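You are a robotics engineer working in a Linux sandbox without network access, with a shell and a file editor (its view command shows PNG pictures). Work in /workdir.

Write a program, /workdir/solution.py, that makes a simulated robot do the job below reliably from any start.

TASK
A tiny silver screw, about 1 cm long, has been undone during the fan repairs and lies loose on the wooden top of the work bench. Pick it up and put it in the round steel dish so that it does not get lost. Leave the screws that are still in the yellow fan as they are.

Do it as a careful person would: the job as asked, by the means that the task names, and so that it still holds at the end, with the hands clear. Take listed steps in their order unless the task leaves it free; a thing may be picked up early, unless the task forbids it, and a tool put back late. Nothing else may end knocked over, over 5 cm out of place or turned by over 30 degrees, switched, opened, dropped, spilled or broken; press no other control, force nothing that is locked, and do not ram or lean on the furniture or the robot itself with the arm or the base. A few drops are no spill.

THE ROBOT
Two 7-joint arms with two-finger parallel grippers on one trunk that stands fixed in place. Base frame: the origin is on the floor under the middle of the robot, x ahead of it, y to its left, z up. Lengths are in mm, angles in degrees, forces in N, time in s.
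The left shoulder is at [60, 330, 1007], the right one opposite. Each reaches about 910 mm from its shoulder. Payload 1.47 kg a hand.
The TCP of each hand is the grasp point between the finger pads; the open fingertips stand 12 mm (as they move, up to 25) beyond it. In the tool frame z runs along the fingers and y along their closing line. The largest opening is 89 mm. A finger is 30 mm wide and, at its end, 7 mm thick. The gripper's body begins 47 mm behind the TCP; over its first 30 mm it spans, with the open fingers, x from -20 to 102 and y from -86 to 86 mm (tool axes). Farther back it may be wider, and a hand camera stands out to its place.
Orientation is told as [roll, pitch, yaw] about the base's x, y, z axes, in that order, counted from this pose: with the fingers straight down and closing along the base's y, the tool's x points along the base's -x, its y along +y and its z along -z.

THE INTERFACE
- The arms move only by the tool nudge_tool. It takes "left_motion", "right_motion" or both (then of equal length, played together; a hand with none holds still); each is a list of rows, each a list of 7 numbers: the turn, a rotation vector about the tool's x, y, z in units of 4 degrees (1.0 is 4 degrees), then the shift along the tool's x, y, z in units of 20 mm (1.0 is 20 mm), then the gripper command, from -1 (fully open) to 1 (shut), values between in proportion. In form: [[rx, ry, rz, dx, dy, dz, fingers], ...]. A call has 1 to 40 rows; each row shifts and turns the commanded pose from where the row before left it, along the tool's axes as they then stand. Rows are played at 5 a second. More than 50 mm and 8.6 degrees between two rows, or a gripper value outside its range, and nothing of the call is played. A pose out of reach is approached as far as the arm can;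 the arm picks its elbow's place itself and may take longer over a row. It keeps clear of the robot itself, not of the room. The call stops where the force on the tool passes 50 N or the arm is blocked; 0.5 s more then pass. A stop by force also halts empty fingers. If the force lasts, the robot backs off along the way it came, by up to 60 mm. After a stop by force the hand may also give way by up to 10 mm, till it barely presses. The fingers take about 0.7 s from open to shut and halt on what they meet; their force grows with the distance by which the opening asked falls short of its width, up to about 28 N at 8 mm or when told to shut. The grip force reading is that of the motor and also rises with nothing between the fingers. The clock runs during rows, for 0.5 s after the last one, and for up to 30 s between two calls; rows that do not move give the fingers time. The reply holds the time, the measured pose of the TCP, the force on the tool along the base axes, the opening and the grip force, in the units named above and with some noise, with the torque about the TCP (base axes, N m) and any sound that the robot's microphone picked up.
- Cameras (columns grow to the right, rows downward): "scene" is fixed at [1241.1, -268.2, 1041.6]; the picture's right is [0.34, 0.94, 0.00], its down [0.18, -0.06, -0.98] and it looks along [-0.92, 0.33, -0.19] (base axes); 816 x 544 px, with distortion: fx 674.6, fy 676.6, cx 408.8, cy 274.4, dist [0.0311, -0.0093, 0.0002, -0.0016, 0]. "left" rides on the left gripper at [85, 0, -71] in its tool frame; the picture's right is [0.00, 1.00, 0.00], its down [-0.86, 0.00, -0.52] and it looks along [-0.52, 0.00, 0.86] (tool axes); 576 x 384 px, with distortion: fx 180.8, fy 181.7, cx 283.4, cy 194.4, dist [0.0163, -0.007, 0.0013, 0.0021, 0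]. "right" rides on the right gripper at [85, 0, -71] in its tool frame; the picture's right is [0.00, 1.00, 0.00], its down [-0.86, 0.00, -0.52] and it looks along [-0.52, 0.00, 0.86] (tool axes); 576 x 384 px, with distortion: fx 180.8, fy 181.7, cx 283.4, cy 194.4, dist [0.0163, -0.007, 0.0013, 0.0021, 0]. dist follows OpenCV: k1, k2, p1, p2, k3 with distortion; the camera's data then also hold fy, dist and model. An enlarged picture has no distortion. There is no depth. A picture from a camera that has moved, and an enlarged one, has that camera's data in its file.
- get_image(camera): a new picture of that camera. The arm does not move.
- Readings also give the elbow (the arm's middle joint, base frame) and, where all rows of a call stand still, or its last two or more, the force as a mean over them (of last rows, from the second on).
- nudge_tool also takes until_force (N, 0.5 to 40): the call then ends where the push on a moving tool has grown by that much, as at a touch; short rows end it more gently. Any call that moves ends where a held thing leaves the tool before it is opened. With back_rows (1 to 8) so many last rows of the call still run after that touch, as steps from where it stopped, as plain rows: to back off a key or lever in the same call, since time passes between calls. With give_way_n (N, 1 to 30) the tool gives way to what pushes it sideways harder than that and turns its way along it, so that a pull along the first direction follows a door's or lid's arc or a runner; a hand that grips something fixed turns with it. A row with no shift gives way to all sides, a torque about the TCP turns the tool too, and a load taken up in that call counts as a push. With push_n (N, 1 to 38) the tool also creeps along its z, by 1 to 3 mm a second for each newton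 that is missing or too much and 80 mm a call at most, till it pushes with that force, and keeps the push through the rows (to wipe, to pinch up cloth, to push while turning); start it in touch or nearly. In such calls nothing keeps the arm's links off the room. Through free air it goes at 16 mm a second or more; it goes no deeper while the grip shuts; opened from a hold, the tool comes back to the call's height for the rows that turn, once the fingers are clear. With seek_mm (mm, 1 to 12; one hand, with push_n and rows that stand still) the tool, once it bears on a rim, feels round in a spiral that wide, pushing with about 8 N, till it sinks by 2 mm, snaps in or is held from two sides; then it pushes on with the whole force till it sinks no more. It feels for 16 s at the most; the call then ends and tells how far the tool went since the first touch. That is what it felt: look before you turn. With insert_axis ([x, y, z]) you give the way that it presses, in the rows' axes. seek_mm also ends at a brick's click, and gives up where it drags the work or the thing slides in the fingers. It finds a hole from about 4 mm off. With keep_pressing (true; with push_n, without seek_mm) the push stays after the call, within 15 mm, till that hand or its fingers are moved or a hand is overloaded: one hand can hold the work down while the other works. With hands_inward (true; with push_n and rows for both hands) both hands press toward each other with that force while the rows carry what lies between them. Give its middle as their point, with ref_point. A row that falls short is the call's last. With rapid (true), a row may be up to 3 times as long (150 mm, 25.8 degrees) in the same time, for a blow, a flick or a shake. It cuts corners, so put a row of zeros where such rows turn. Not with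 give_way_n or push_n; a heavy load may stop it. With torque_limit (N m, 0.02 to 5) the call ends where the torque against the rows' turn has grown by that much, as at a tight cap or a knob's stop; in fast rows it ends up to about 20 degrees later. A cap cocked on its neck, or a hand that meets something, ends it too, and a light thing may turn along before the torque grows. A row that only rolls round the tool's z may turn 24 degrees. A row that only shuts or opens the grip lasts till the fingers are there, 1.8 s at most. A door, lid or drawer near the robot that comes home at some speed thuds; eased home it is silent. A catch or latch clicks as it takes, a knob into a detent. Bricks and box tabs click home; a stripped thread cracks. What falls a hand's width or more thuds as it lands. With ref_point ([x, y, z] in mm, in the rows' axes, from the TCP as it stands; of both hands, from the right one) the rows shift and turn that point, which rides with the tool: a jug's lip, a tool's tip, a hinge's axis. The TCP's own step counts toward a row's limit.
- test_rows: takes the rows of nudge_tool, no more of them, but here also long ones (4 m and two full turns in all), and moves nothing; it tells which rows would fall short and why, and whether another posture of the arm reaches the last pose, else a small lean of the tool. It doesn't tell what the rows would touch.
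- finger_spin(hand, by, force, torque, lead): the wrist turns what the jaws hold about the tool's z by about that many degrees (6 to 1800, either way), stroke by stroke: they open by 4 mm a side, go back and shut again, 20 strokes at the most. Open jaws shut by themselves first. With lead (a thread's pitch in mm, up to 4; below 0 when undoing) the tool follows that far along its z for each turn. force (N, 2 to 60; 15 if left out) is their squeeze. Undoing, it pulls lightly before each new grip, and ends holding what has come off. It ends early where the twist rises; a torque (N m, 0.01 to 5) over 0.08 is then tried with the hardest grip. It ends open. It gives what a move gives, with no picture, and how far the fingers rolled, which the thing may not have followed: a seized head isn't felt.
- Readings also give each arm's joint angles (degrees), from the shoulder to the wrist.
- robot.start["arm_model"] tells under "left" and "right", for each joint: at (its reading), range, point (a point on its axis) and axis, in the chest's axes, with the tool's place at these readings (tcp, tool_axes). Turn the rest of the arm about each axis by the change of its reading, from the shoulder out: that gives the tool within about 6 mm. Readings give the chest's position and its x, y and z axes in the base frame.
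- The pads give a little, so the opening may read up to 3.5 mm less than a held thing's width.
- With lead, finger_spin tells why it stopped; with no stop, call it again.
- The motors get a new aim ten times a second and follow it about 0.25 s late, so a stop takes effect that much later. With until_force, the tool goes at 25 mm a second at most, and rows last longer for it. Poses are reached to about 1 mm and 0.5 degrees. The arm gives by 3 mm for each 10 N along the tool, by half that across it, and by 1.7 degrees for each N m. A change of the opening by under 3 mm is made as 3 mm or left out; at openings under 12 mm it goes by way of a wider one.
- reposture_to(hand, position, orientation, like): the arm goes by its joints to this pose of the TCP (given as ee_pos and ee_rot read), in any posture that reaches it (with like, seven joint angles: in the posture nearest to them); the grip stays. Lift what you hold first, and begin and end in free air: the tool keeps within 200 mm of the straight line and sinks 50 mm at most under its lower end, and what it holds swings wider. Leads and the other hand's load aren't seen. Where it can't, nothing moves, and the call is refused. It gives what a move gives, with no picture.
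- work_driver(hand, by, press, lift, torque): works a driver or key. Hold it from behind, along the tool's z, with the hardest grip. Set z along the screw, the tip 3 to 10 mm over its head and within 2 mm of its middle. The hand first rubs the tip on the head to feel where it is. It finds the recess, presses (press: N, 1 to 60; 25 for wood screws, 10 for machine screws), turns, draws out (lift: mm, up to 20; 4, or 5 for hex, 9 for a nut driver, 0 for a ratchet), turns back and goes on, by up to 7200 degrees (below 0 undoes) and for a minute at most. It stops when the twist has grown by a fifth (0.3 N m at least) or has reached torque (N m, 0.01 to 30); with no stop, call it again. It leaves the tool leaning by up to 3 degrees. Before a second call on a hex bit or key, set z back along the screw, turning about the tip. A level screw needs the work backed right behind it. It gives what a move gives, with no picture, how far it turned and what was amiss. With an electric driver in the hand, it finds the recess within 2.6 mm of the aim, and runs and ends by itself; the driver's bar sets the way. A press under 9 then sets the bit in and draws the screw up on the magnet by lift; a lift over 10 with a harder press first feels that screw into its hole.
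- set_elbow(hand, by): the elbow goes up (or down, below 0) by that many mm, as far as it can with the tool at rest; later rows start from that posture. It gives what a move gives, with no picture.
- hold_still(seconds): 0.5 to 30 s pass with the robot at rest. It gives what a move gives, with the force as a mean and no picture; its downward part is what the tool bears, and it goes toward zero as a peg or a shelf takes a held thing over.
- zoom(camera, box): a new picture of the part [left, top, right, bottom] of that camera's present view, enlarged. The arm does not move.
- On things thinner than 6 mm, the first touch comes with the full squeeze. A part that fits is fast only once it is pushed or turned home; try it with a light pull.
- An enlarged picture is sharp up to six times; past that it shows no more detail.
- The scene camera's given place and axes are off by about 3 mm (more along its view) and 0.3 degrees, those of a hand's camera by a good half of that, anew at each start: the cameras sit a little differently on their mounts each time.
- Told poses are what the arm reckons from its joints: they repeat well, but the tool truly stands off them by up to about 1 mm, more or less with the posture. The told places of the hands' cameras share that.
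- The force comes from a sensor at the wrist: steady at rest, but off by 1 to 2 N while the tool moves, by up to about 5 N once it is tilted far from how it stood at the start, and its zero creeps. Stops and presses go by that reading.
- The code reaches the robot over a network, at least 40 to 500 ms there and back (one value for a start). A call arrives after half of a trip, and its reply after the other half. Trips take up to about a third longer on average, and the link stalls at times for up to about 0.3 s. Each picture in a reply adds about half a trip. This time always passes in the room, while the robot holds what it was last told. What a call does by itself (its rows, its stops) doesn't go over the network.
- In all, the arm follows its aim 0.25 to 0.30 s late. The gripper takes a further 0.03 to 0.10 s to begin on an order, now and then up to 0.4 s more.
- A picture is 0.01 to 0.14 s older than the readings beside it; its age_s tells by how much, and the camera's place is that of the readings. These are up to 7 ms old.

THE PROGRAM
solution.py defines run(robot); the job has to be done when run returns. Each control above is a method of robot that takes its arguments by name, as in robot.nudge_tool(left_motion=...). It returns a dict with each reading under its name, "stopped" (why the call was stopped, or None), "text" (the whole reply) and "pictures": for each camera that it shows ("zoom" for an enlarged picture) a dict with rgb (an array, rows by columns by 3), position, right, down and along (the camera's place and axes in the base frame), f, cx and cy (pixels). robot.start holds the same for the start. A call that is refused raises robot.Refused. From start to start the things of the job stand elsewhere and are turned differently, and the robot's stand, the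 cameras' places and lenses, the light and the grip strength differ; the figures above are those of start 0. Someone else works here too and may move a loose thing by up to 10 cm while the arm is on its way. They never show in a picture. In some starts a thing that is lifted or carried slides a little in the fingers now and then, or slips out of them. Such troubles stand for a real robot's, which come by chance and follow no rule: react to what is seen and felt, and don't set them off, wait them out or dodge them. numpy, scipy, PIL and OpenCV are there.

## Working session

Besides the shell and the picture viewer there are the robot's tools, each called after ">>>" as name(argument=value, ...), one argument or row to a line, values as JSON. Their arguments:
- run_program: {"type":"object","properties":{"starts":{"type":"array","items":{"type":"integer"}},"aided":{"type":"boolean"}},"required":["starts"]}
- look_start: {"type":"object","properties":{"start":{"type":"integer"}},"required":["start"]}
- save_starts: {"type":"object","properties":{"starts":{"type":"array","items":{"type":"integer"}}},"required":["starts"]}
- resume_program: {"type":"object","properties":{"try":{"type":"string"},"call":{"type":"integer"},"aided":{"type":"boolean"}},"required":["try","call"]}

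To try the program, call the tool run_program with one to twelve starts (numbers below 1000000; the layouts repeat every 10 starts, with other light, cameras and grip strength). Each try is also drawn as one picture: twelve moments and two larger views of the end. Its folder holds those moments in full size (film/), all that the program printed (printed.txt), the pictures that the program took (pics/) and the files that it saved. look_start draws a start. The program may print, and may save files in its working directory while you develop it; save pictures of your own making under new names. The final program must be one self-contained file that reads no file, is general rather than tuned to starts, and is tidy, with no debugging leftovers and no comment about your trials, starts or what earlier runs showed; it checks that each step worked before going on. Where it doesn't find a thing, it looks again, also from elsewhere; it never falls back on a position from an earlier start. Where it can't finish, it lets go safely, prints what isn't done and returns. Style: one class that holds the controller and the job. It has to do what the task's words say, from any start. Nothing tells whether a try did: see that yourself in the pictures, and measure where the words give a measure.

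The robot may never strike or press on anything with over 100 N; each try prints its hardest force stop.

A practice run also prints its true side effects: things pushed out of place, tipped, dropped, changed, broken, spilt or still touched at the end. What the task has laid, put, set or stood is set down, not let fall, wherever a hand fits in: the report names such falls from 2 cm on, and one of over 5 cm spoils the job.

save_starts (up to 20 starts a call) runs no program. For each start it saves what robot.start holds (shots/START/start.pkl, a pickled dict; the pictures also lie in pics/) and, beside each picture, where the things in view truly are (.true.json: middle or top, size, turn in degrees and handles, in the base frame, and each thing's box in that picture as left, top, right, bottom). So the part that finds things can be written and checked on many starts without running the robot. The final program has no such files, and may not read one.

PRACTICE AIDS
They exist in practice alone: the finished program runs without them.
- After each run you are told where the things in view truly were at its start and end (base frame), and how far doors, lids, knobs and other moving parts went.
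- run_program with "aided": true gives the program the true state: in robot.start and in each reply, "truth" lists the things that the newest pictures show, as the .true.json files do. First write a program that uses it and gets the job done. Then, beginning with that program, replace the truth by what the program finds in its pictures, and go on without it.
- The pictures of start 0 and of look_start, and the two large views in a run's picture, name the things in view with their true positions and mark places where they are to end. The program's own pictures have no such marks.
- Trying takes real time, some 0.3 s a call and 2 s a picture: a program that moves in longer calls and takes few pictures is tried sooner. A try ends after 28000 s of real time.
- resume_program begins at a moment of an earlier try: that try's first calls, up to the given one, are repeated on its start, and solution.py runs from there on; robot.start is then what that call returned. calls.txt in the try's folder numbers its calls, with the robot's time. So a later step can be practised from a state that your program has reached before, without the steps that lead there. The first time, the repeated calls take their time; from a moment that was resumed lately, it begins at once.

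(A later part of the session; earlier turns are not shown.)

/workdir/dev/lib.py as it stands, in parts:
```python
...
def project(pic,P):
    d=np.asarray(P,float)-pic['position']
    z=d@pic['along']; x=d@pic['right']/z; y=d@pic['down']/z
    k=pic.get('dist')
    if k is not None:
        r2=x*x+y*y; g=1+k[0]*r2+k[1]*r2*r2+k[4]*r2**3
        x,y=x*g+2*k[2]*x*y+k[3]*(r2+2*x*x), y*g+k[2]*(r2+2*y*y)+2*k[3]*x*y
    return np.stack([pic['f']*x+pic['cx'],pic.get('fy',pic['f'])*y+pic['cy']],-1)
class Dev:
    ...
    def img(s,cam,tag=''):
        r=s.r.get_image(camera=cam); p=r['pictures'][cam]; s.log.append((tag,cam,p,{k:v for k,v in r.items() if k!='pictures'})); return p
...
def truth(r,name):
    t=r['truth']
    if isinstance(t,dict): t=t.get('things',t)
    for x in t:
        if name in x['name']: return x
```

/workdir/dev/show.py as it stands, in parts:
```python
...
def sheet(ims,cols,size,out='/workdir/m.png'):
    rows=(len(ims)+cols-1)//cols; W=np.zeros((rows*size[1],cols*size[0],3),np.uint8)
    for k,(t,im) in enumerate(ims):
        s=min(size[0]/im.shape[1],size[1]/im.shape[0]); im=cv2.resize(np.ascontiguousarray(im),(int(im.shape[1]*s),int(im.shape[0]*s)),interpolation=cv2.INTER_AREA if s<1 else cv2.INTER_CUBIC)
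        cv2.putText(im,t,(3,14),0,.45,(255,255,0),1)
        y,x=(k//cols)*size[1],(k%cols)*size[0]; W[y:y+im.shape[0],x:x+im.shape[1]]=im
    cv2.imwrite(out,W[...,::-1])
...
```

```bash
cd /workdir; cat dev/sweep.py dev/feat.py dev/show.py dev/col.py dev/kin.py
```

```text
import pickle,time,sys
from lib import *
def logs(rgb,s=0.8):
    return np.log(cv2.GaussianBlur(rgb.astype(np.float32),(0,0),s)+6)
def wood(L):
    rg=L[...,0]-L[...,1]; gb=L[...,1]-L[...,2]
    return (rg>0.08)&(gb>0.08)&(gb<2.2*rg+0.1)&(rg<1.5*gb+0.1)
def samp(pic,img,P):
    uv=project(pic,P).astype(np.float32)
    ok=(P-pic['position'])@pic['along']>30
    uv[~ok]=-10
    return cv2.remap(img,uv[...,0],uv[...,1],cv2.INTER_LINEAR,borderValue=0)
X,Y=np.meshgrid(np.arange(400,1000,3.),np.arange(-600,600,6.),indexing='ij')
for i in range(20):
    s=pickle.load(open(f'../shots/{i}/start.pkl','rb'))
    t=time.time()
    pics=list(s['pictures'].values()); F=[]
    for p in pics:
        L=logs(p['rgb']); w=cv2.erode(wood(L).astype(np.uint8),np.ones((3,3),np.uint8)).astype(np.float32)
        F.append(np.dstack([L.mean(2),w]))
    zs=np.arange(600,920,3.); sc=[]
    for z in zs:
        P=np.dstack([X,Y,np.full_like(X,z)]); G=[]
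        for p,f in zip(pics,F):
            g=samp(p,f,P); w=(g[...,1]>0.99).astype(np.float32); l=g[...,0]*w
            b=lambda a,s:cv2.GaussianBlur(a,(0,0),s)
            hp=np.clip(b(l,1)/(b(w,1)+1e-6)-b(l,4)/(b(w,4)+1e-6),-.05,.05)*w
            G.append((hp,w))
        r=[]
        for a,b in((0,1),(0,2),(1,2)):
            w=G[a][1]*G[b][1]; A=G[a][0]*w; B=G[b][0]*w
            r.append((A*B).sum()/np.sqrt((A*A).sum()*(B*B).sum()+1e-9)*min(1,np.sqrt(w.sum()/4000)))
        sc.append(r)
    sc=np.array(sc); tot=sc.sum(1); k=tot.argmax()
    print(i,zs[k],tot[k].round(2),'second',tot[np.abs(zs-zs[k])>15].max().round(2),zs[sc.argmax(0)],sc.max(0).round(2),round(time.time()-t,1))
import glob,pickle
from lib import *
from show import sheet
ims=[]
for r in sorted(glob.glob('../runs/004_*')):
    log=pickle.load(open(r+'/log.pkl','rb')); S=np.array(truth(log[0][3],'spare fan')['centre'])+[0,0,2]
    for i,l in enumerate(log):
        if l[0] not in('tile',): continue
        p=l[2]; u,v=project(p,S); H,W=p['rgb'].shape[:2]
        if not(5<u<W-5 and 5<v<H-5): continue
        sc=p['f']/((S-p['position'])@p['along'])
        L=np.log(cv2.GaussianBlur(p['rgb'].astype(np.float32),(0,0),max(.8,.5*sc))+4)
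        warm=L[...,0]-L[...,2]; k=int(18*sc)|1
        cl=cv2.morphologyEx(warm,cv2.MORPH_CLOSE,np.ones((k,k)))
        g=(cl-warm)/np.maximum(cl,.3)
        n=int(20*sc)
        crop=lambda a:cv2.resize(cv2.getRectSubPix(a,(2*n,2*n),(u,v)),(140,140),interpolation=cv2.INTER_NEAREST)
        G=np.clip(crop(g)*255,0,255).astype(np.uint8)
        ims.append((f'{r[-2:]} {l[1]} {sc:.1f} {cl[int(v),int(u)]:.2f} {crop(warm)[50:90,50:90].min():.2f}',np.hstack([crop(p['rgb']),np.dstack([G]*3)])))
sheet(ims,6,(280,140))
import sys,pickle,numpy as np,cv2
def sheet(ims,cols,size,out='/workdir/m.png'):
    rows=(len(ims)+cols-1)//cols; W=np.zeros((rows*size[1],cols*size[0],3),np.uint8)
    for k,(t,im) in enumerate(ims):
        s=min(size[0]/im.shape[1],size[1]/im.shape[0]); im=cv2.resize(np.ascontiguousarray(im),(int(im.shape[1]*s),int(im.shape[0]*s)),interpolation=cv2.INTER_AREA if s<1 else cv2.INTER_CUBIC)
        cv2.putText(im,t,(3,14),0,.45,(255,255,0),1)
        y,x=(k//cols)*size[1],(k%cols)*size[0]; W[y:y+im.shape[0],x:x+im.shape[1]]=im
    cv2.imwrite(out,W[...,::-1])
if __name__=='__main__':
    cols=int(sys.argv[1]); tags=sys.argv[2].split(','); ims=[]
    for r in sys.argv[3:]:
        for i,l in enumerate(pickle.load(open(r+'/log.pkl','rb'))):
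            if l[0] in tags or l[0]+':'+l[1][-1] in tags or tags==['all']: ims.append((f'{r.split("/")[-1]} {i} {l[0]} {l[1]}',l[2]['rgb']))
    sheet(ims,cols,(min(576,1728//cols),min(384,1152//cols)))
import glob,pickle,json
from lib import *
def lg(p,s=.8): return np.log(cv2.GaussianBlur(p['rgb'].astype(np.float32),(0,0),s)+4)
for r in sorted(glob.glob('../runs/004_*')):
    log=pickle.load(open(r+'/log.pkl','rb'))
    D=np.array(truth(log[0][3],'dish')['centre'])
    for l in log:
        if l[0]!='survey': continue
        p=l[2]; L=lg(p); H,W=L.shape[:2]
        X,Y=np.meshgrid(np.arange(610,780,4.),np.arange(-450,450,4.)); P=np.dstack([X,Y,X*0+760]).reshape(-1,3); P=P[np.linalg.norm(P[:,:2]-D[:2],axis=1)>140]
        uv=project(p,P); ok=(uv[:,0]>0)&(uv[:,0]<W-1)&(uv[:,1]>0)&(uv[:,1]<(200 if l[1]!='scene' else H-1))&((P-p['position'])@p['along']>30); uv=uv[ok].astype(int)
        c=L[uv[:,1],uv[:,0]]; rg=c[:,0]-c[:,1]; gb=c[:,1]-c[:,2]
        RG=L[...,0]-L[...,1]; GB=L[...,1]-L[...,2]; y=(GB>.9)&(L[...,0]>4.3)
        f=lambda a:np.percentile(a,[1,10,50,99]).round(2) if len(a) else None
        print(r[-2:],l[1][:2],'wood rg',f(rg),'gb',f(gb),'yellow rg',f(RG[y]),'gb',f(GB[y]))
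import numpy as np, pickle
from scipy.spatial.transform import Rotation as Rot
from scipy.optimize import least_squares
from lib import *
def fk(m,q):
    R=np.eye(3); t=np.zeros(3); pts=[]
    for a,p,d in zip(m['axis'],m['point'],np.radians(np.array(q)-m['at'])):
        a=np.array(a);p=np.array(p); pts.append(R@p+t)
        r=Rot.from_rotvec(a/np.linalg.norm(a)*d).as_matrix()
        t=t+R@(p-r@p); R=R@r
    return R@np.array(m['tcp'])+t, R@np.array(m['tool_axes']).T, np.array(pts)
if __name__=='__main__':
    np.set_printoptions(precision=1,suppress=True)
    for i in range(20):
        s=pickle.load(open(f'../shots/{i}/start.pkl','rb'))
        print(i,s['left_joint angles'],s['right_joint angles'],s['chest position'])
    s=pickle.load(open(f'../shots/0/start.pkl','rb'))
    for h in ('left','right'):
        m=s['arm_model'][h]
        for q in ([0,0,0,90,0,90,0],[0,0,0,90,0,90,-175],[30,0,0,90,0,90,-150],[0,40,0,130,0,90,-175],[0,60,0,165,0,105,-175],[0,60,0,165,0,130,-175],[130.9,-27.3,-105.7,106.4,-28.4,68.3,-145.4]):
            p,R,pts=fk(m,q); print(h,q,p+[0,0,1007],Rot.from_matrix(R@R0).as_euler('xyz',degrees=True),pts[3]+[0,0,1007],pts[4]+[0,0,1007],np.linalg.norm(pts[4]-pts[1]))
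```

```bash
cd /workdir; python3 dev/show.py 3 start,survey,high,hover,near,straddle,held,overdish,done runs/004_start9; python3 - <<'E'
import pickle
log=pickle.load(open('/workdir/runs/004_start9/log.pkl','rb'))
for t in log[0][3]['truth']: print(t)
print([k for k in log[0][3]])
print(log[5][3].keys(), log[5][2].keys())
E
```

```text
{'name': 'spare fan screw 1', 'centre': [640.0, -177.0, 765.0], 'size': [7.0, 7.0, 11.0], 'yaw': -133.0, 'tilt': 0, 'foot_top_z': [760.0, 771.0]}
{'name': 'screw dish', 'centre': [588.0, -93.0, 772.0], 'size': [100.0, 98.0, 24.0], 'yaw': -112.0, 'tilt': 0, 'foot_top_z': [760.0, 783.0]}
{'name': 'spares drawer', 'centre': [670.0, -388.0, 644.0], 'handles': [[461.0, -368.0, 670.0]], 'moves': 'slides', 'axis': [-1.0, 0.1, 0.0], 'now': 0.0, 'shut_open': [0.0, 320.0]}
{'name': 'tester screwdriver', 'centre': [886.0, 79.0, 768.0], 'size': [172.0, 14.0, 19.0], 'yaw': -16.0, 'tilt': 30, 'foot_top_z': [757.0, 779.0]}
{'name': 'tool drawer', 'centre': [727.0, 199.0, 644.0], 'handles': [[519.0, 220.0, 670.0]], 'moves': 'slides', 'axis': [-1.0, 0.1, 0.0], 'now': 0.0, 'shut_open': [0.0, 320.0]}
['stopped', 'text', 'time', 'left_ee_pos', 'left_ee_rot', 'left_force', 'left_torque', 'left_grip_width', 'left_grasp_force', 'left_joint angles', 'left_elbow', 'right_ee_pos', 'right_ee_rot', 'right_force', 'right_torque', 'right_grip_width', 'right_grasp_force', 'right_joint angles', 'right_elbow', 'chest position', 'chest axes', 'truth', 'arm_model']
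dict_keys(['stopped', 'text', '2.83 times; it has an f, cx and cy of its own', 'truth']) dict_keys(['position', 'right', 'down', 'along', 'f', 'cx', 'cy', 'age_s', 'rgb'])
```

View /workdir/m.png

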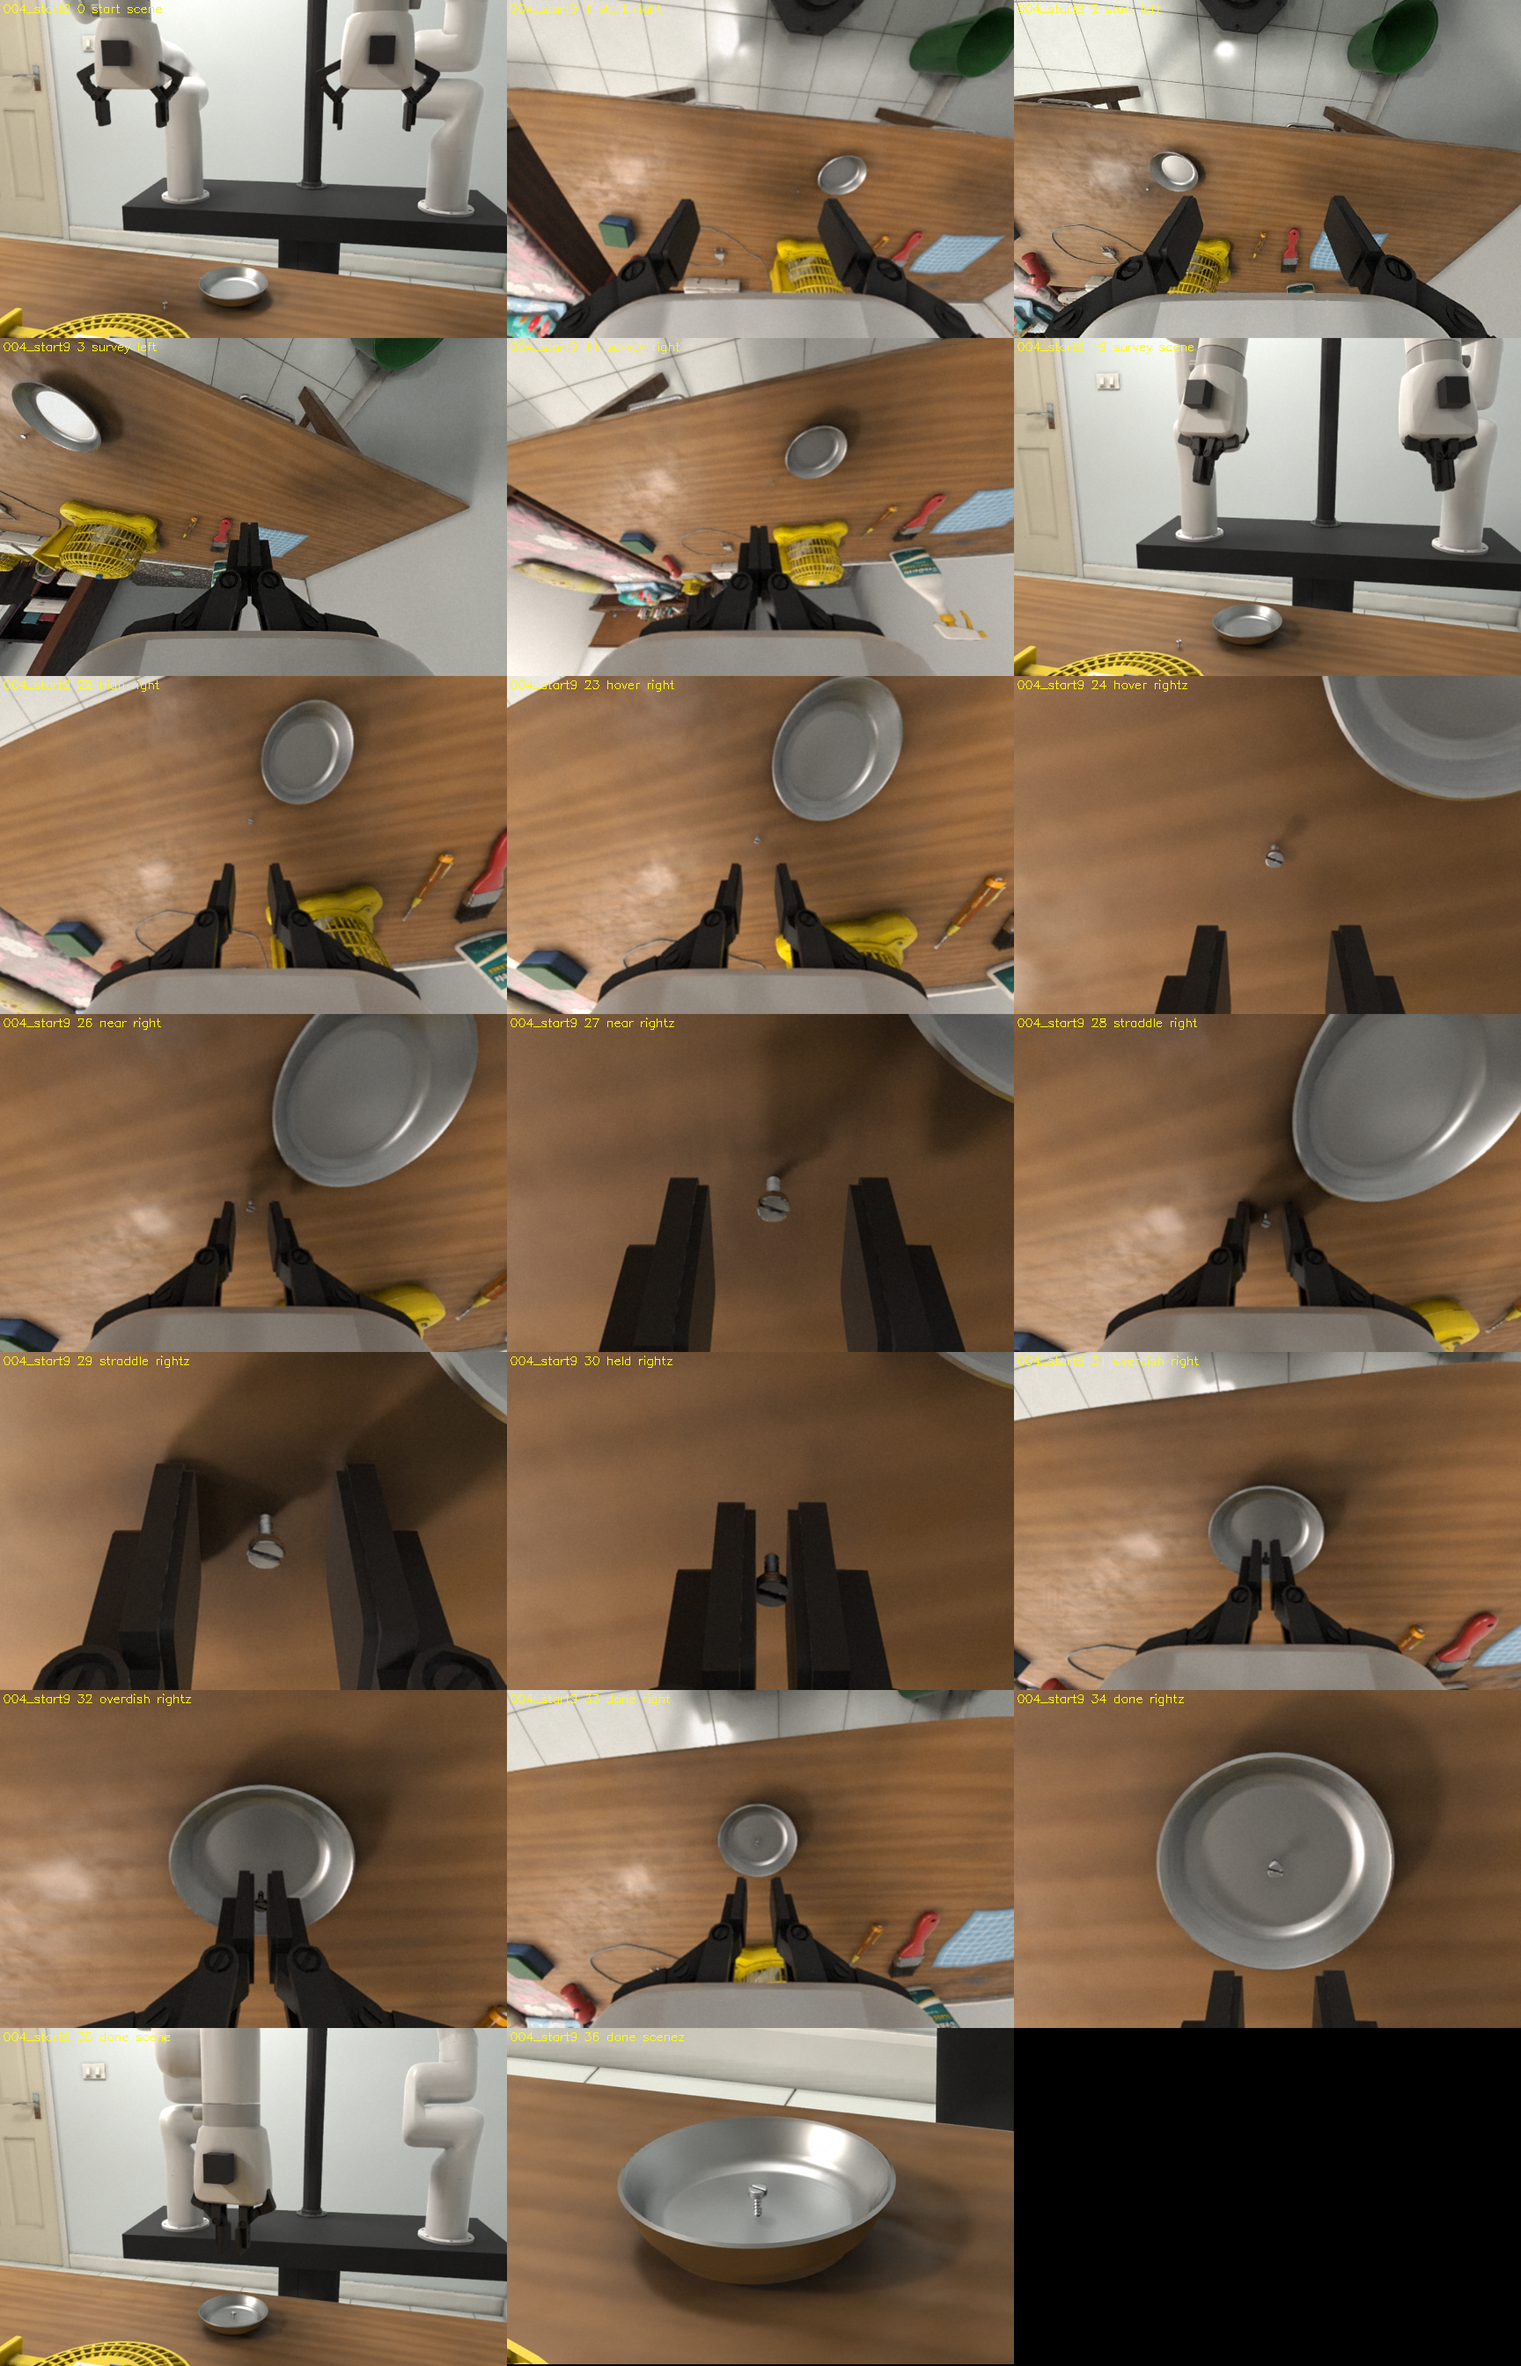

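```bash
cd /workdir/dev; cat > det.py <<'E'
import glob,pickle,sys
from lib import *
from show import sheet
BENCH=760.
def ray(pic,uv):
    K=np.array([[pic['f'],0,pic['cx']],[0,pic.get('fy',pic['f']),pic['cy']],[0,0,1.]])
    x,y=cv2.undistortPoints(np.array([[uv]],float),K,np.array(pic.get('dist',[0]*5),float)).ravel()
    d=x*np.array(pic['right'])+y*np.array(pic['down'])+pic['along']
    return d/np.linalg.norm(d)
def sample(pic,img,P):
    uv=project(pic,P).astype(np.float32); H,W=img.shape[:2]
    d=P-pic['position']
    ok=(d@pic['along']>0.4*np.linalg.norm(d,axis=-1))&(uv[...,0]>=0)&(uv[...,0]<=W-1)&(uv[...,1]>=0)&(uv[...,1]<=H-1)
    uv[~ok]=0
    return cv2.remap(img,uv[...,0],uv[...,1],cv2.INTER_LINEAR),ok
def logs(rgb,s): return np.log(cv2.GaussianBlur(rgb.astype(np.float32),(0,0),s)+4)
def wood(L):
    rg=L[...,0]-L[...,1]; gb=L[...,1]-L[...,2]
    return (rg>0.07)&(rg+gb>0.2)&(gb<2.2*rg+0.1)&(rg<1.5*gb+0.1)&(gb<0.85)
def cands(pic):
    o=np.array(pic['position']); H,W=pic['rgb'].shape[:2]
    d=ray(pic,(W/2,H/2)); sc=pic['f']*max(-d[2],.35)/(o[2]-BENCH)
    L=logs(pic['rgb'],max(.8,.5*sc)); warm=L[...,0]-L[...,2]; k=int(20*sc)|1
    cl=cv2.morphologyEx(warm,cv2.MORPH_CLOSE,np.ones((k,k)))
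    g=(cl-warm)/np.maximum(cl,.3)
    n,lab,st,cen=cv2.connectedComponentsWithStats((g>.55).astype(np.uint8))
    out=[]
    for s,c in zip(st[1:],cen[1:]):
        d=ray(pic,c)
        if d[2]>-.25: continue
        t=(BENCH+5-o[2])/d[2]; P=o+t*d
        if not(350<P[0]<1000 and abs(P[1])<650): continue
        m=t*(d@pic['along'])/pic['f']
        if s[4]*m*m<6 or max(s[2],s[3])*m>30: continue
        r=patch(pic,P)
        if r and not any(np.linalg.norm(r['P']-q['P'])<3 for q in out): out.append(r)
    return out
PX=3
def patch(pic,P):
    o=np.array(pic['position']); d=(P-o)/np.linalg.norm(P-o)
    a=np.cross(d,[0,0,1.]); a/=np.linalg.norm(a); b=np.cross(d,a)
    V,U=np.mgrid[-66:67,-66:67]/PX
    rgb,ok=sample(pic,cv2.GaussianBlur(pic['rgb'].astype(np.float32),(0,0),.7),P+U[...,None]*a+V[...,None]*b)
    L=logs(rgb,1.0); warm=L[...,0]-L[...,2]; r=np.hypot(U,V); w=wood(L)
    ring=(r>9)&(r<17)&ok
    if (w&ring).sum()<200: return
    w0=np.median(warm[w&ring]); g=1-warm/w0
    m=cv2.morphologyEx(((g>.45)&ok).astype(np.uint8),cv2.MORPH_CLOSE,cv2.getStructuringElement(cv2.MORPH_ELLIPSE,(7,7)))
    n,lab=cv2.connectedComponents(m)
    c=np.bincount(lab[r<4],minlength=n+1); c[0]=0
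    if c.max()==0: return
    blob=lab==c.argmax()
    if (~ok&(cv2.dilate(blob.astype(np.uint8),np.ones((5,5)))>0)).any(): return
    pts=np.stack([U[blob],V[blob]],1); c=pts.mean(0); ev,vec=np.linalg.eigh(np.cov(pts.T)) if len(pts)>9 else (np.zeros(2),np.eye(2))
    ext=np.ptp(pts@vec,axis=0)
    if ext[1]>20 or len(pts)<40: return
    core=blob&(g>=np.percentile(g[blob],50))
    Lc=L[core].mean(0); Lw=np.median(L[w&ring],axis=0)
    other=((g>.45)|~w)&~(cv2.dilate(blob.astype(np.uint8),np.ones((11,11)))>0)&ok
    rr=np.hypot(U-c[0],V-c[1])
    return dict(P=P+c[0]*a+c[1]*b,area=len(pts)/PX**2,len=ext[1],wid=ext[0],g=g[core].mean(),rg=Lc[0]-Lc[1],gb=Lc[1]-Lc[2],bright=np.percentile(L[blob][:,1],80)-Lw[1],w0=w0,
        ring=1-other[(rr>9)&(rr<17)&ok].mean(),tex=L[blob][:,1].std(),sc=pic['f']/((P-o)@pic['along']),rgb=rgb.astype(np.uint8),blob=blob,dirn=d)
if __name__=='__main__':
    T=[];F=[]
    for r in sorted(glob.glob('../runs/004_*')):
        log=pickle.load(open(r+'/log.pkl','rb')); S=np.array(truth(log[0][3],'spare fan')['centre'])
        for i,l in enumerate(log):
            if l[0] not in('tile','hover','near','straddle','high'): continue
            t=truth(l[3],'spare fan'); S=np.array(t['centre']) if t else S
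            p=l[2]; u,v=project(p,S); H,W=p['rgb'].shape[:2]; vis=5<u<W-5 and 5<v<H-5 and (S-p['position'])@p['along']>0
            hit=False
            for c in cands(p):
                e=np.linalg.norm(np.cross(S-c['P'],c['dirn'])); c['name']=f"{r[17:]} {l[0][:4]} {l[1][:2]}{l[1][-1]}"; c['e']=e
                (T if e<9 else F).append(c); hit|=e<9
            if vis and not hit: print('miss',r,i,l[0],l[1],round(u),round(v))
    pickle.dump((T,F),open('/tmp/tf.pkl','wb'))
    print(len(T),len(F))
    for k in('area','len','wid','g','rg','gb','bright','w0','ring','tex','sc','e'):
        print(k,np.percentile([c[k] for c in T],[0,2,10,50,90,98,100]).round(2),np.percentile([c[k] for c in F],[0,10,50,90,100]).round(2))
E
time python3 det.py
```

```text
miss ../runs/004_start14 7 tile leftz 10 54
miss ../runs/004_start6 21 tile scenez 53 276
miss ../runs/004_start8 20 tile scenez 719 374
118 153
area [ 9.44 30.56 41.97 49.   58.84 63.22 65.  ] [  4.44   7.02  19.33  81.76 160.44]
len [ 4.69  7.39  8.25 10.42 11.53 11.92 12.04] [ 2.42  4.37  8.02 18.77 20.  ]
wid [2.08 4.84 6.67 7.32 7.81 8.69 9.35] [ 0.73  1.74  3.42  7.52 15.34]
g [0.7  0.71 0.76 0.91 1.04 1.08 1.14] [0.46 0.51 0.61 0.8  1.03]
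rg [-0.05 -0.03 -0.03  0.02  0.08  0.11  0.12] [-0.04  0.03  0.07  0.16  0.34]
gb [-0.05 -0.02 -0.01  0.04  0.09  0.11  0.12] [-0.05  0.04  0.11  0.18  0.24]
bright [-0.13  0.05  0.15  0.36  0.69  0.97  0.99] [-2.91 -1.19  0.05  0.59  2.11]
w0 [0.36 0.38 0.49 0.64 0.72 0.8  0.82] [0.23 0.31 0.54 0.81 0.94]
ring [0.81 0.84 0.89 1.   1.   1.   1.  ] [0.03 0.11 0.7  0.9  1.  ]
tex [0.05 0.07 0.1  0.21 0.31 0.39 0.41] [0.01 0.04 0.11 0.26 0.47]
sc [0.72 0.77 0.98 1.79 5.72 5.96 6.05] [0.39 0.64 1.03 1.95 5.51]
e [0.13 0.3  0.79 2.77 4.99 6.68 7.34] [ 19.27  71.27 166.46 351.28 554.8 ]
real	0m9.138s
user	0m9.048s
sys	0m0.617s
```

```bash
cd /workdir/dev; cat > tf.py <<'E'
import pickle,numpy as np,cv2
from show import sheet
T,F=pickle.load(open('/tmp/tf.pkl','rb'))
def im(c):
    a=cv2.resize(c['rgb'],(172,172)).copy()
    cv2.putText(a,f"a{c['area']:.0f} l{c['len']:.0f} w{c['wid']:.0f} g{c['g']:.2f}",(2,150),0,.42,(255,255,255),1)
    cv2.putText(a,f"b{c['bright']:.2f} r{c['ring']:.2f} t{c['tex']:.2f}",(2,166),0,.42,(255,255,255),1)
    return (c['name'],a)
F=[c for c in F if c['area']>14 and c['g']>.55 and c['ring']>.4 and c['len']<17]
T=sorted(T,key=lambda c:c['g']*min(c['area'],40)*c['ring'])[:20]
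print(len(F))
sheet([im(c) for c in T+F],10,(172,172))
E
python3 tf.py
```

```text
46
```

View /workdir/m.png

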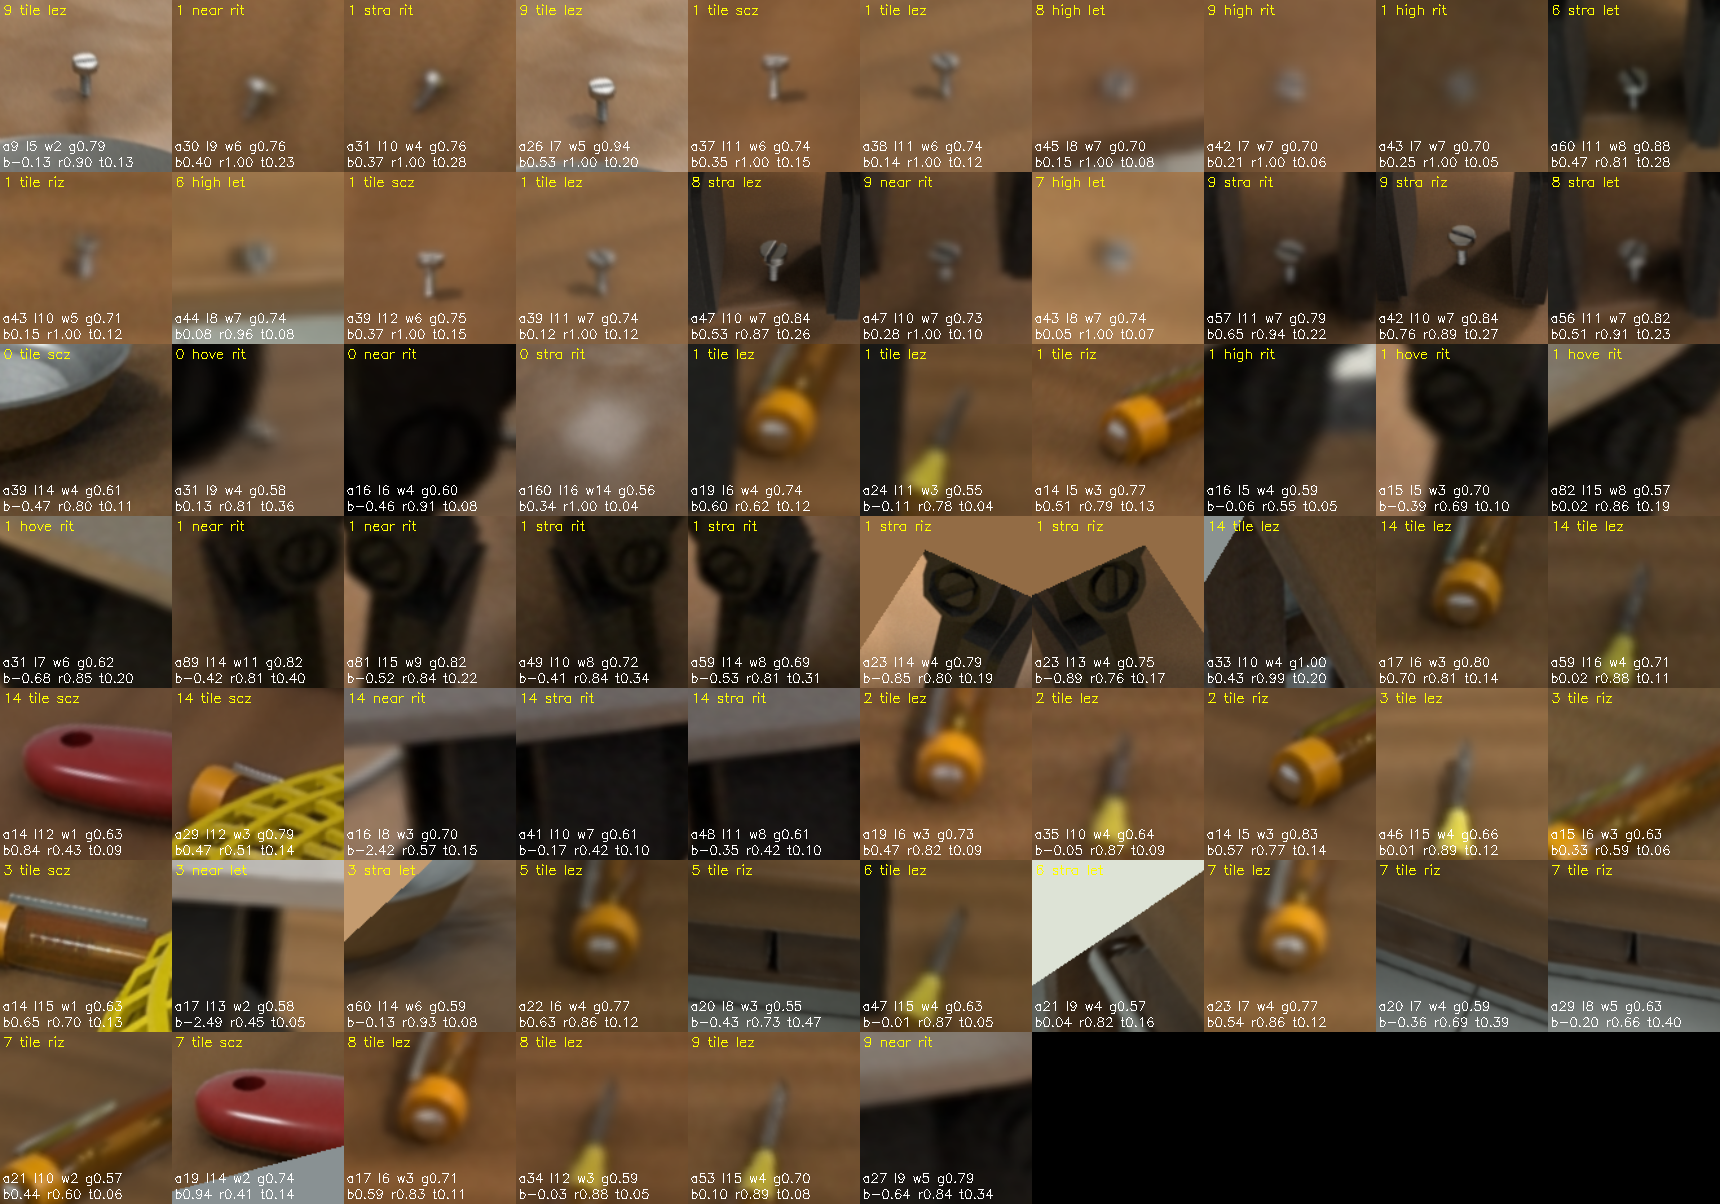

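```bash
cd /workdir; cat > dev/sol.py <<'E'
"""Pick the loose screw up from the bench and set it down in the steel dish.

Lengths are in mm and angles in degrees, in the base frame unless said otherwise.
A hand's place is a stance [x, y, z, swing, lean]: the spot between the pads where
the screw belongs, the height of the lowest fingertip corner, the hand's yaw counted
from its bearing from the shoulder, and how far the fingers point away from the camera.
"""
import cv2
import numpy as np
from scipy import ndimage
from scipy.spatial.transform import Rotation

SIDE = {"left": 1, "right": -1}
DOWN = np.diag([-1.0, 1.0, -1.0])
ELBOW_UP = [20, 0, 0, 110, 0, 70, -145]
FULL_OPENING = 89.0
TIP, PAD = 25.0, 15.0
GRASP_OPENING, RELEASE_OPENING = 26.0, 18.0
RIM_HEIGHT = 24.0
CELL, MAP_CORNER, MAP_SHAPE = 5.0, np.array([350.0, -700.0, 0.0]), (150, 280, 50)

# Boxes round the hand in the tool frame, as (x from, x to, half width in y, z from, z to).
HAND_BOXES = [(-15, 15, 20, 15, 25), (-15, 15, 27, -20, 15), (-15, 15, 45, -45, -20),
              (-22, 22, 65, -80, -45), (-52, 40, 52, -180, -80), (70, 108, 16, -100, -65)]


class ScrewJob:
    def __init__(self, robot):
        self.robot = robot
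        self.reading = robot.start
        self.opening = {hand: FULL_OPENING for hand in SIDE}
        self.camera_shift = {hand: 0.0 for hand in SIDE}
        self.bench = None
        self.dish = None
        self.dish_radius = None

    @staticmethod
    def project(picture, points):
        offset = np.asarray(points, float) - picture["position"]
        depth = np.maximum(offset @ picture["along"], 1e-3)
        x, y = offset @ picture["right"] / depth, offset @ picture["down"] / depth
        x, y = np.clip(x, -2.5, 2.5), np.clip(y, -2.5, 2.5)
        k1, k2, p1, p2, k3 = picture.get("dist", np.zeros(5))
        r2 = x * x + y * y
        gain = 1 + r2 * (k1 + r2 * (k2 + r2 * k3))
        u = x * gain + 2 * p1 * x * y + p2 * (r2 + 2 * x * x)
        v = y * gain + 2 * p2 * x * y + p1 * (r2 + 2 * y * y)
        return picture["f"] * u + picture["cx"], picture.get("fy", picture["f"]) * v + picture["cy"]

    @classmethod
    def sample(cls, picture, image, points):
        u, v = cls.project(picture, points)
        rows, columns = image.shape[:2]
        seen = (u >= 0) & (u <= columns - 1) & (v >= 0) & (v <= rows - 1)
        seen &= (points - picture["position"]) @ picture["along"] > 20
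        return cv2.remap(image, u.astype(np.float32), v.astype(np.float32), cv2.INTER_LINEAR), seen

    @staticmethod
    def log_colour(rgb, blur=0.8):
        return np.log(cv2.GaussianBlur(rgb.astype(np.float32), (0, 0), blur) + 4)

    @staticmethod
    def is_wood(colour):
        red, yellow = colour[..., 0] - colour[..., 1], colour[..., 1] - colour[..., 2]
        return ((red > 0.07) & (red + yellow > 0.2) & (yellow < 0.85)
                & (yellow < 2.2 * red + 0.1) & (red < 1.5 * yellow + 0.1))
E
cat > dev/map.py <<'E'
import glob,pickle,time
from sol import *
from lib import truth
from show import sheet
J=ScrewJob
def bench_height(pics,zs):
    X,Y=np.meshgrid(np.arange(400,1000,3.),np.arange(-600,600,6.),indexing='ij')
    F=[]
    for p in pics:
        L=J.log_colour(p['rgb']); F.append(np.dstack([L.mean(2),ndimage.binary_erosion(J.is_wood(L),np.ones((3,3)))]).astype(np.float32))
    sc=[]
    b=lambda a,s:cv2.GaussianBlur(a,(0,0),s)
    for z in zs:
        P=np.dstack([X,Y,np.full_like(X,z)]); G=[]
        for p,f in zip(pics,F):
            g,ok=J.sample(p,f,P); w=((g[...,1]>0.99)&ok).astype(np.float32); l=g[...,0]*w
            G.append((np.clip(b(l,1)/(b(w,1)+1e-6)-b(l,4)/(b(w,4)+1e-6),-.05,.05)*w,w))
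        r=0
        for i,(A,wa) in enumerate(G):
            for B,wb in G[:i]:
                r+=(A*B).sum()/np.sqrt((A*A*wb).sum()*(B*B*wa).sum()+1e-9)*min(1,np.sqrt((wa*wb).sum()/4000))
        sc.append(r)
    return zs[np.argmax(sc)],max(sc)
ims=[]
for r in sorted(glob.glob('../runs/004_*')):
    log=pickle.load(open(r+'/log.pkl','rb')); S=np.array(truth(log[0][3],'spare fan')['centre'])
    pics=[l[2] for l in log if l[0] in('start','survey')]
    t=time.time()
    z0=bench_height(pics[:3],np.arange(600,920,3.)); z1=bench_height(pics[:5],z0[0]+np.arange(-15,15.1,1))
    t1=time.time()
    V=np.stack(np.indices(MAP_SHAPE),-1)*CELL+MAP_CORNER+[0,0,z1[0]+2]
    solid=np.ones(MAP_SHAPE,bool); votes=np.zeros(MAP_SHAPE[:2]); views=votes.copy()
    for p in pics:
        w=ndimage.binary_erosion(J.is_wood(J.log_colour(p['rgb'])),np.ones((3,3))).astype(np.float32)
        g,ok=J.sample(p,w,V.reshape(MAP_SHAPE[0],-1,3)); free=((g>.99)&ok).reshape(MAP_SHAPE)
        solid&=~free; votes+=free[...,0]; views+=ok.reshape(MAP_SHAPE)[...,0]
    H=np.cumprod(solid,2).sum(2)*CELL
    print(r,z0,z1,round(t1-t,1),round(time.time()-t1,1))
    top=ndimage.binary_opening(votes>=2,np.ones((9,9)))
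    lab,n=ndimage.label(top); top=lab==np.argmax(np.bincount(lab[top]))
    hull=cv2.convexHull(np.argwhere(top)[:,::-1].astype(np.int32))
    im=cv2.applyColorMap(np.clip(H,0,255).astype(np.uint8),cv2.COLORMAP_TURBO)[...,::-1].copy(); cv2.polylines(im,[hull],True,(255,255,255))
    c=((S-MAP_CORNER)/CELL).astype(int); cv2.circle(im,(c[1],c[0]),2,(0,255,0))
    rgb,ok=J.sample(pics[1],pics[1]['rgb'],V[:,:,0]); 
    ims.append((r[-3:],np.vstack([im,rgb*ok[...,None]])))
sheet(ims,4,(420,450))
E
cd dev; python3 map.py
```

```text
../runs/004_start0 (np.float64(759.0), np.float32(1.1908783)) (np.float64(759.0), np.float32(4.320628)) 0.9 0.6
../runs/004_start1 (np.float64(762.0), np.float32(0.82649314)) (np.float64(762.0), np.float32(3.3562531)) 0.9 0.6
../runs/004_start14 (np.float64(759.0), np.float32(1.5090883)) (np.float64(760.0), np.float32(5.385205)) 0.9 0.6
../runs/004_start2 (np.float64(765.0), np.float32(1.2918196)) (np.float64(764.0), np.float32(4.9002337)) 1.0 0.5
../runs/004_start3 (np.float64(759.0), np.float32(1.9924686)) (np.float64(759.0), np.float32(6.2673955)) 1.0 0.6
../runs/004_start5 (np.float64(762.0), np.float32(1.2693691)) (np.float64(761.0), np.float32(4.6322803)) 0.9 0.6
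../runs/004_start6 (np.float64(762.0), np.float32(1.5735308)) (np.float64(761.0), np.float32(5.202573)) 1.0 0.6
../runs/004_start7 (np.float64(762.0), np.float32(1.3087615)) (np.float64(762.0), np.float32(4.9010377)) 1.0 0.7
../runs/004_start8 (np.float64(759.0), np.float32(1.3500053)) (np.float64(760.0), np.float32(4.5334816)) 1.0 0.6
../runs/004_start9 (np.float64(759.0), np.float32(1.0727389)) (np.float64(758.0), np.float32(3.942672)) 0.9 0.6
```

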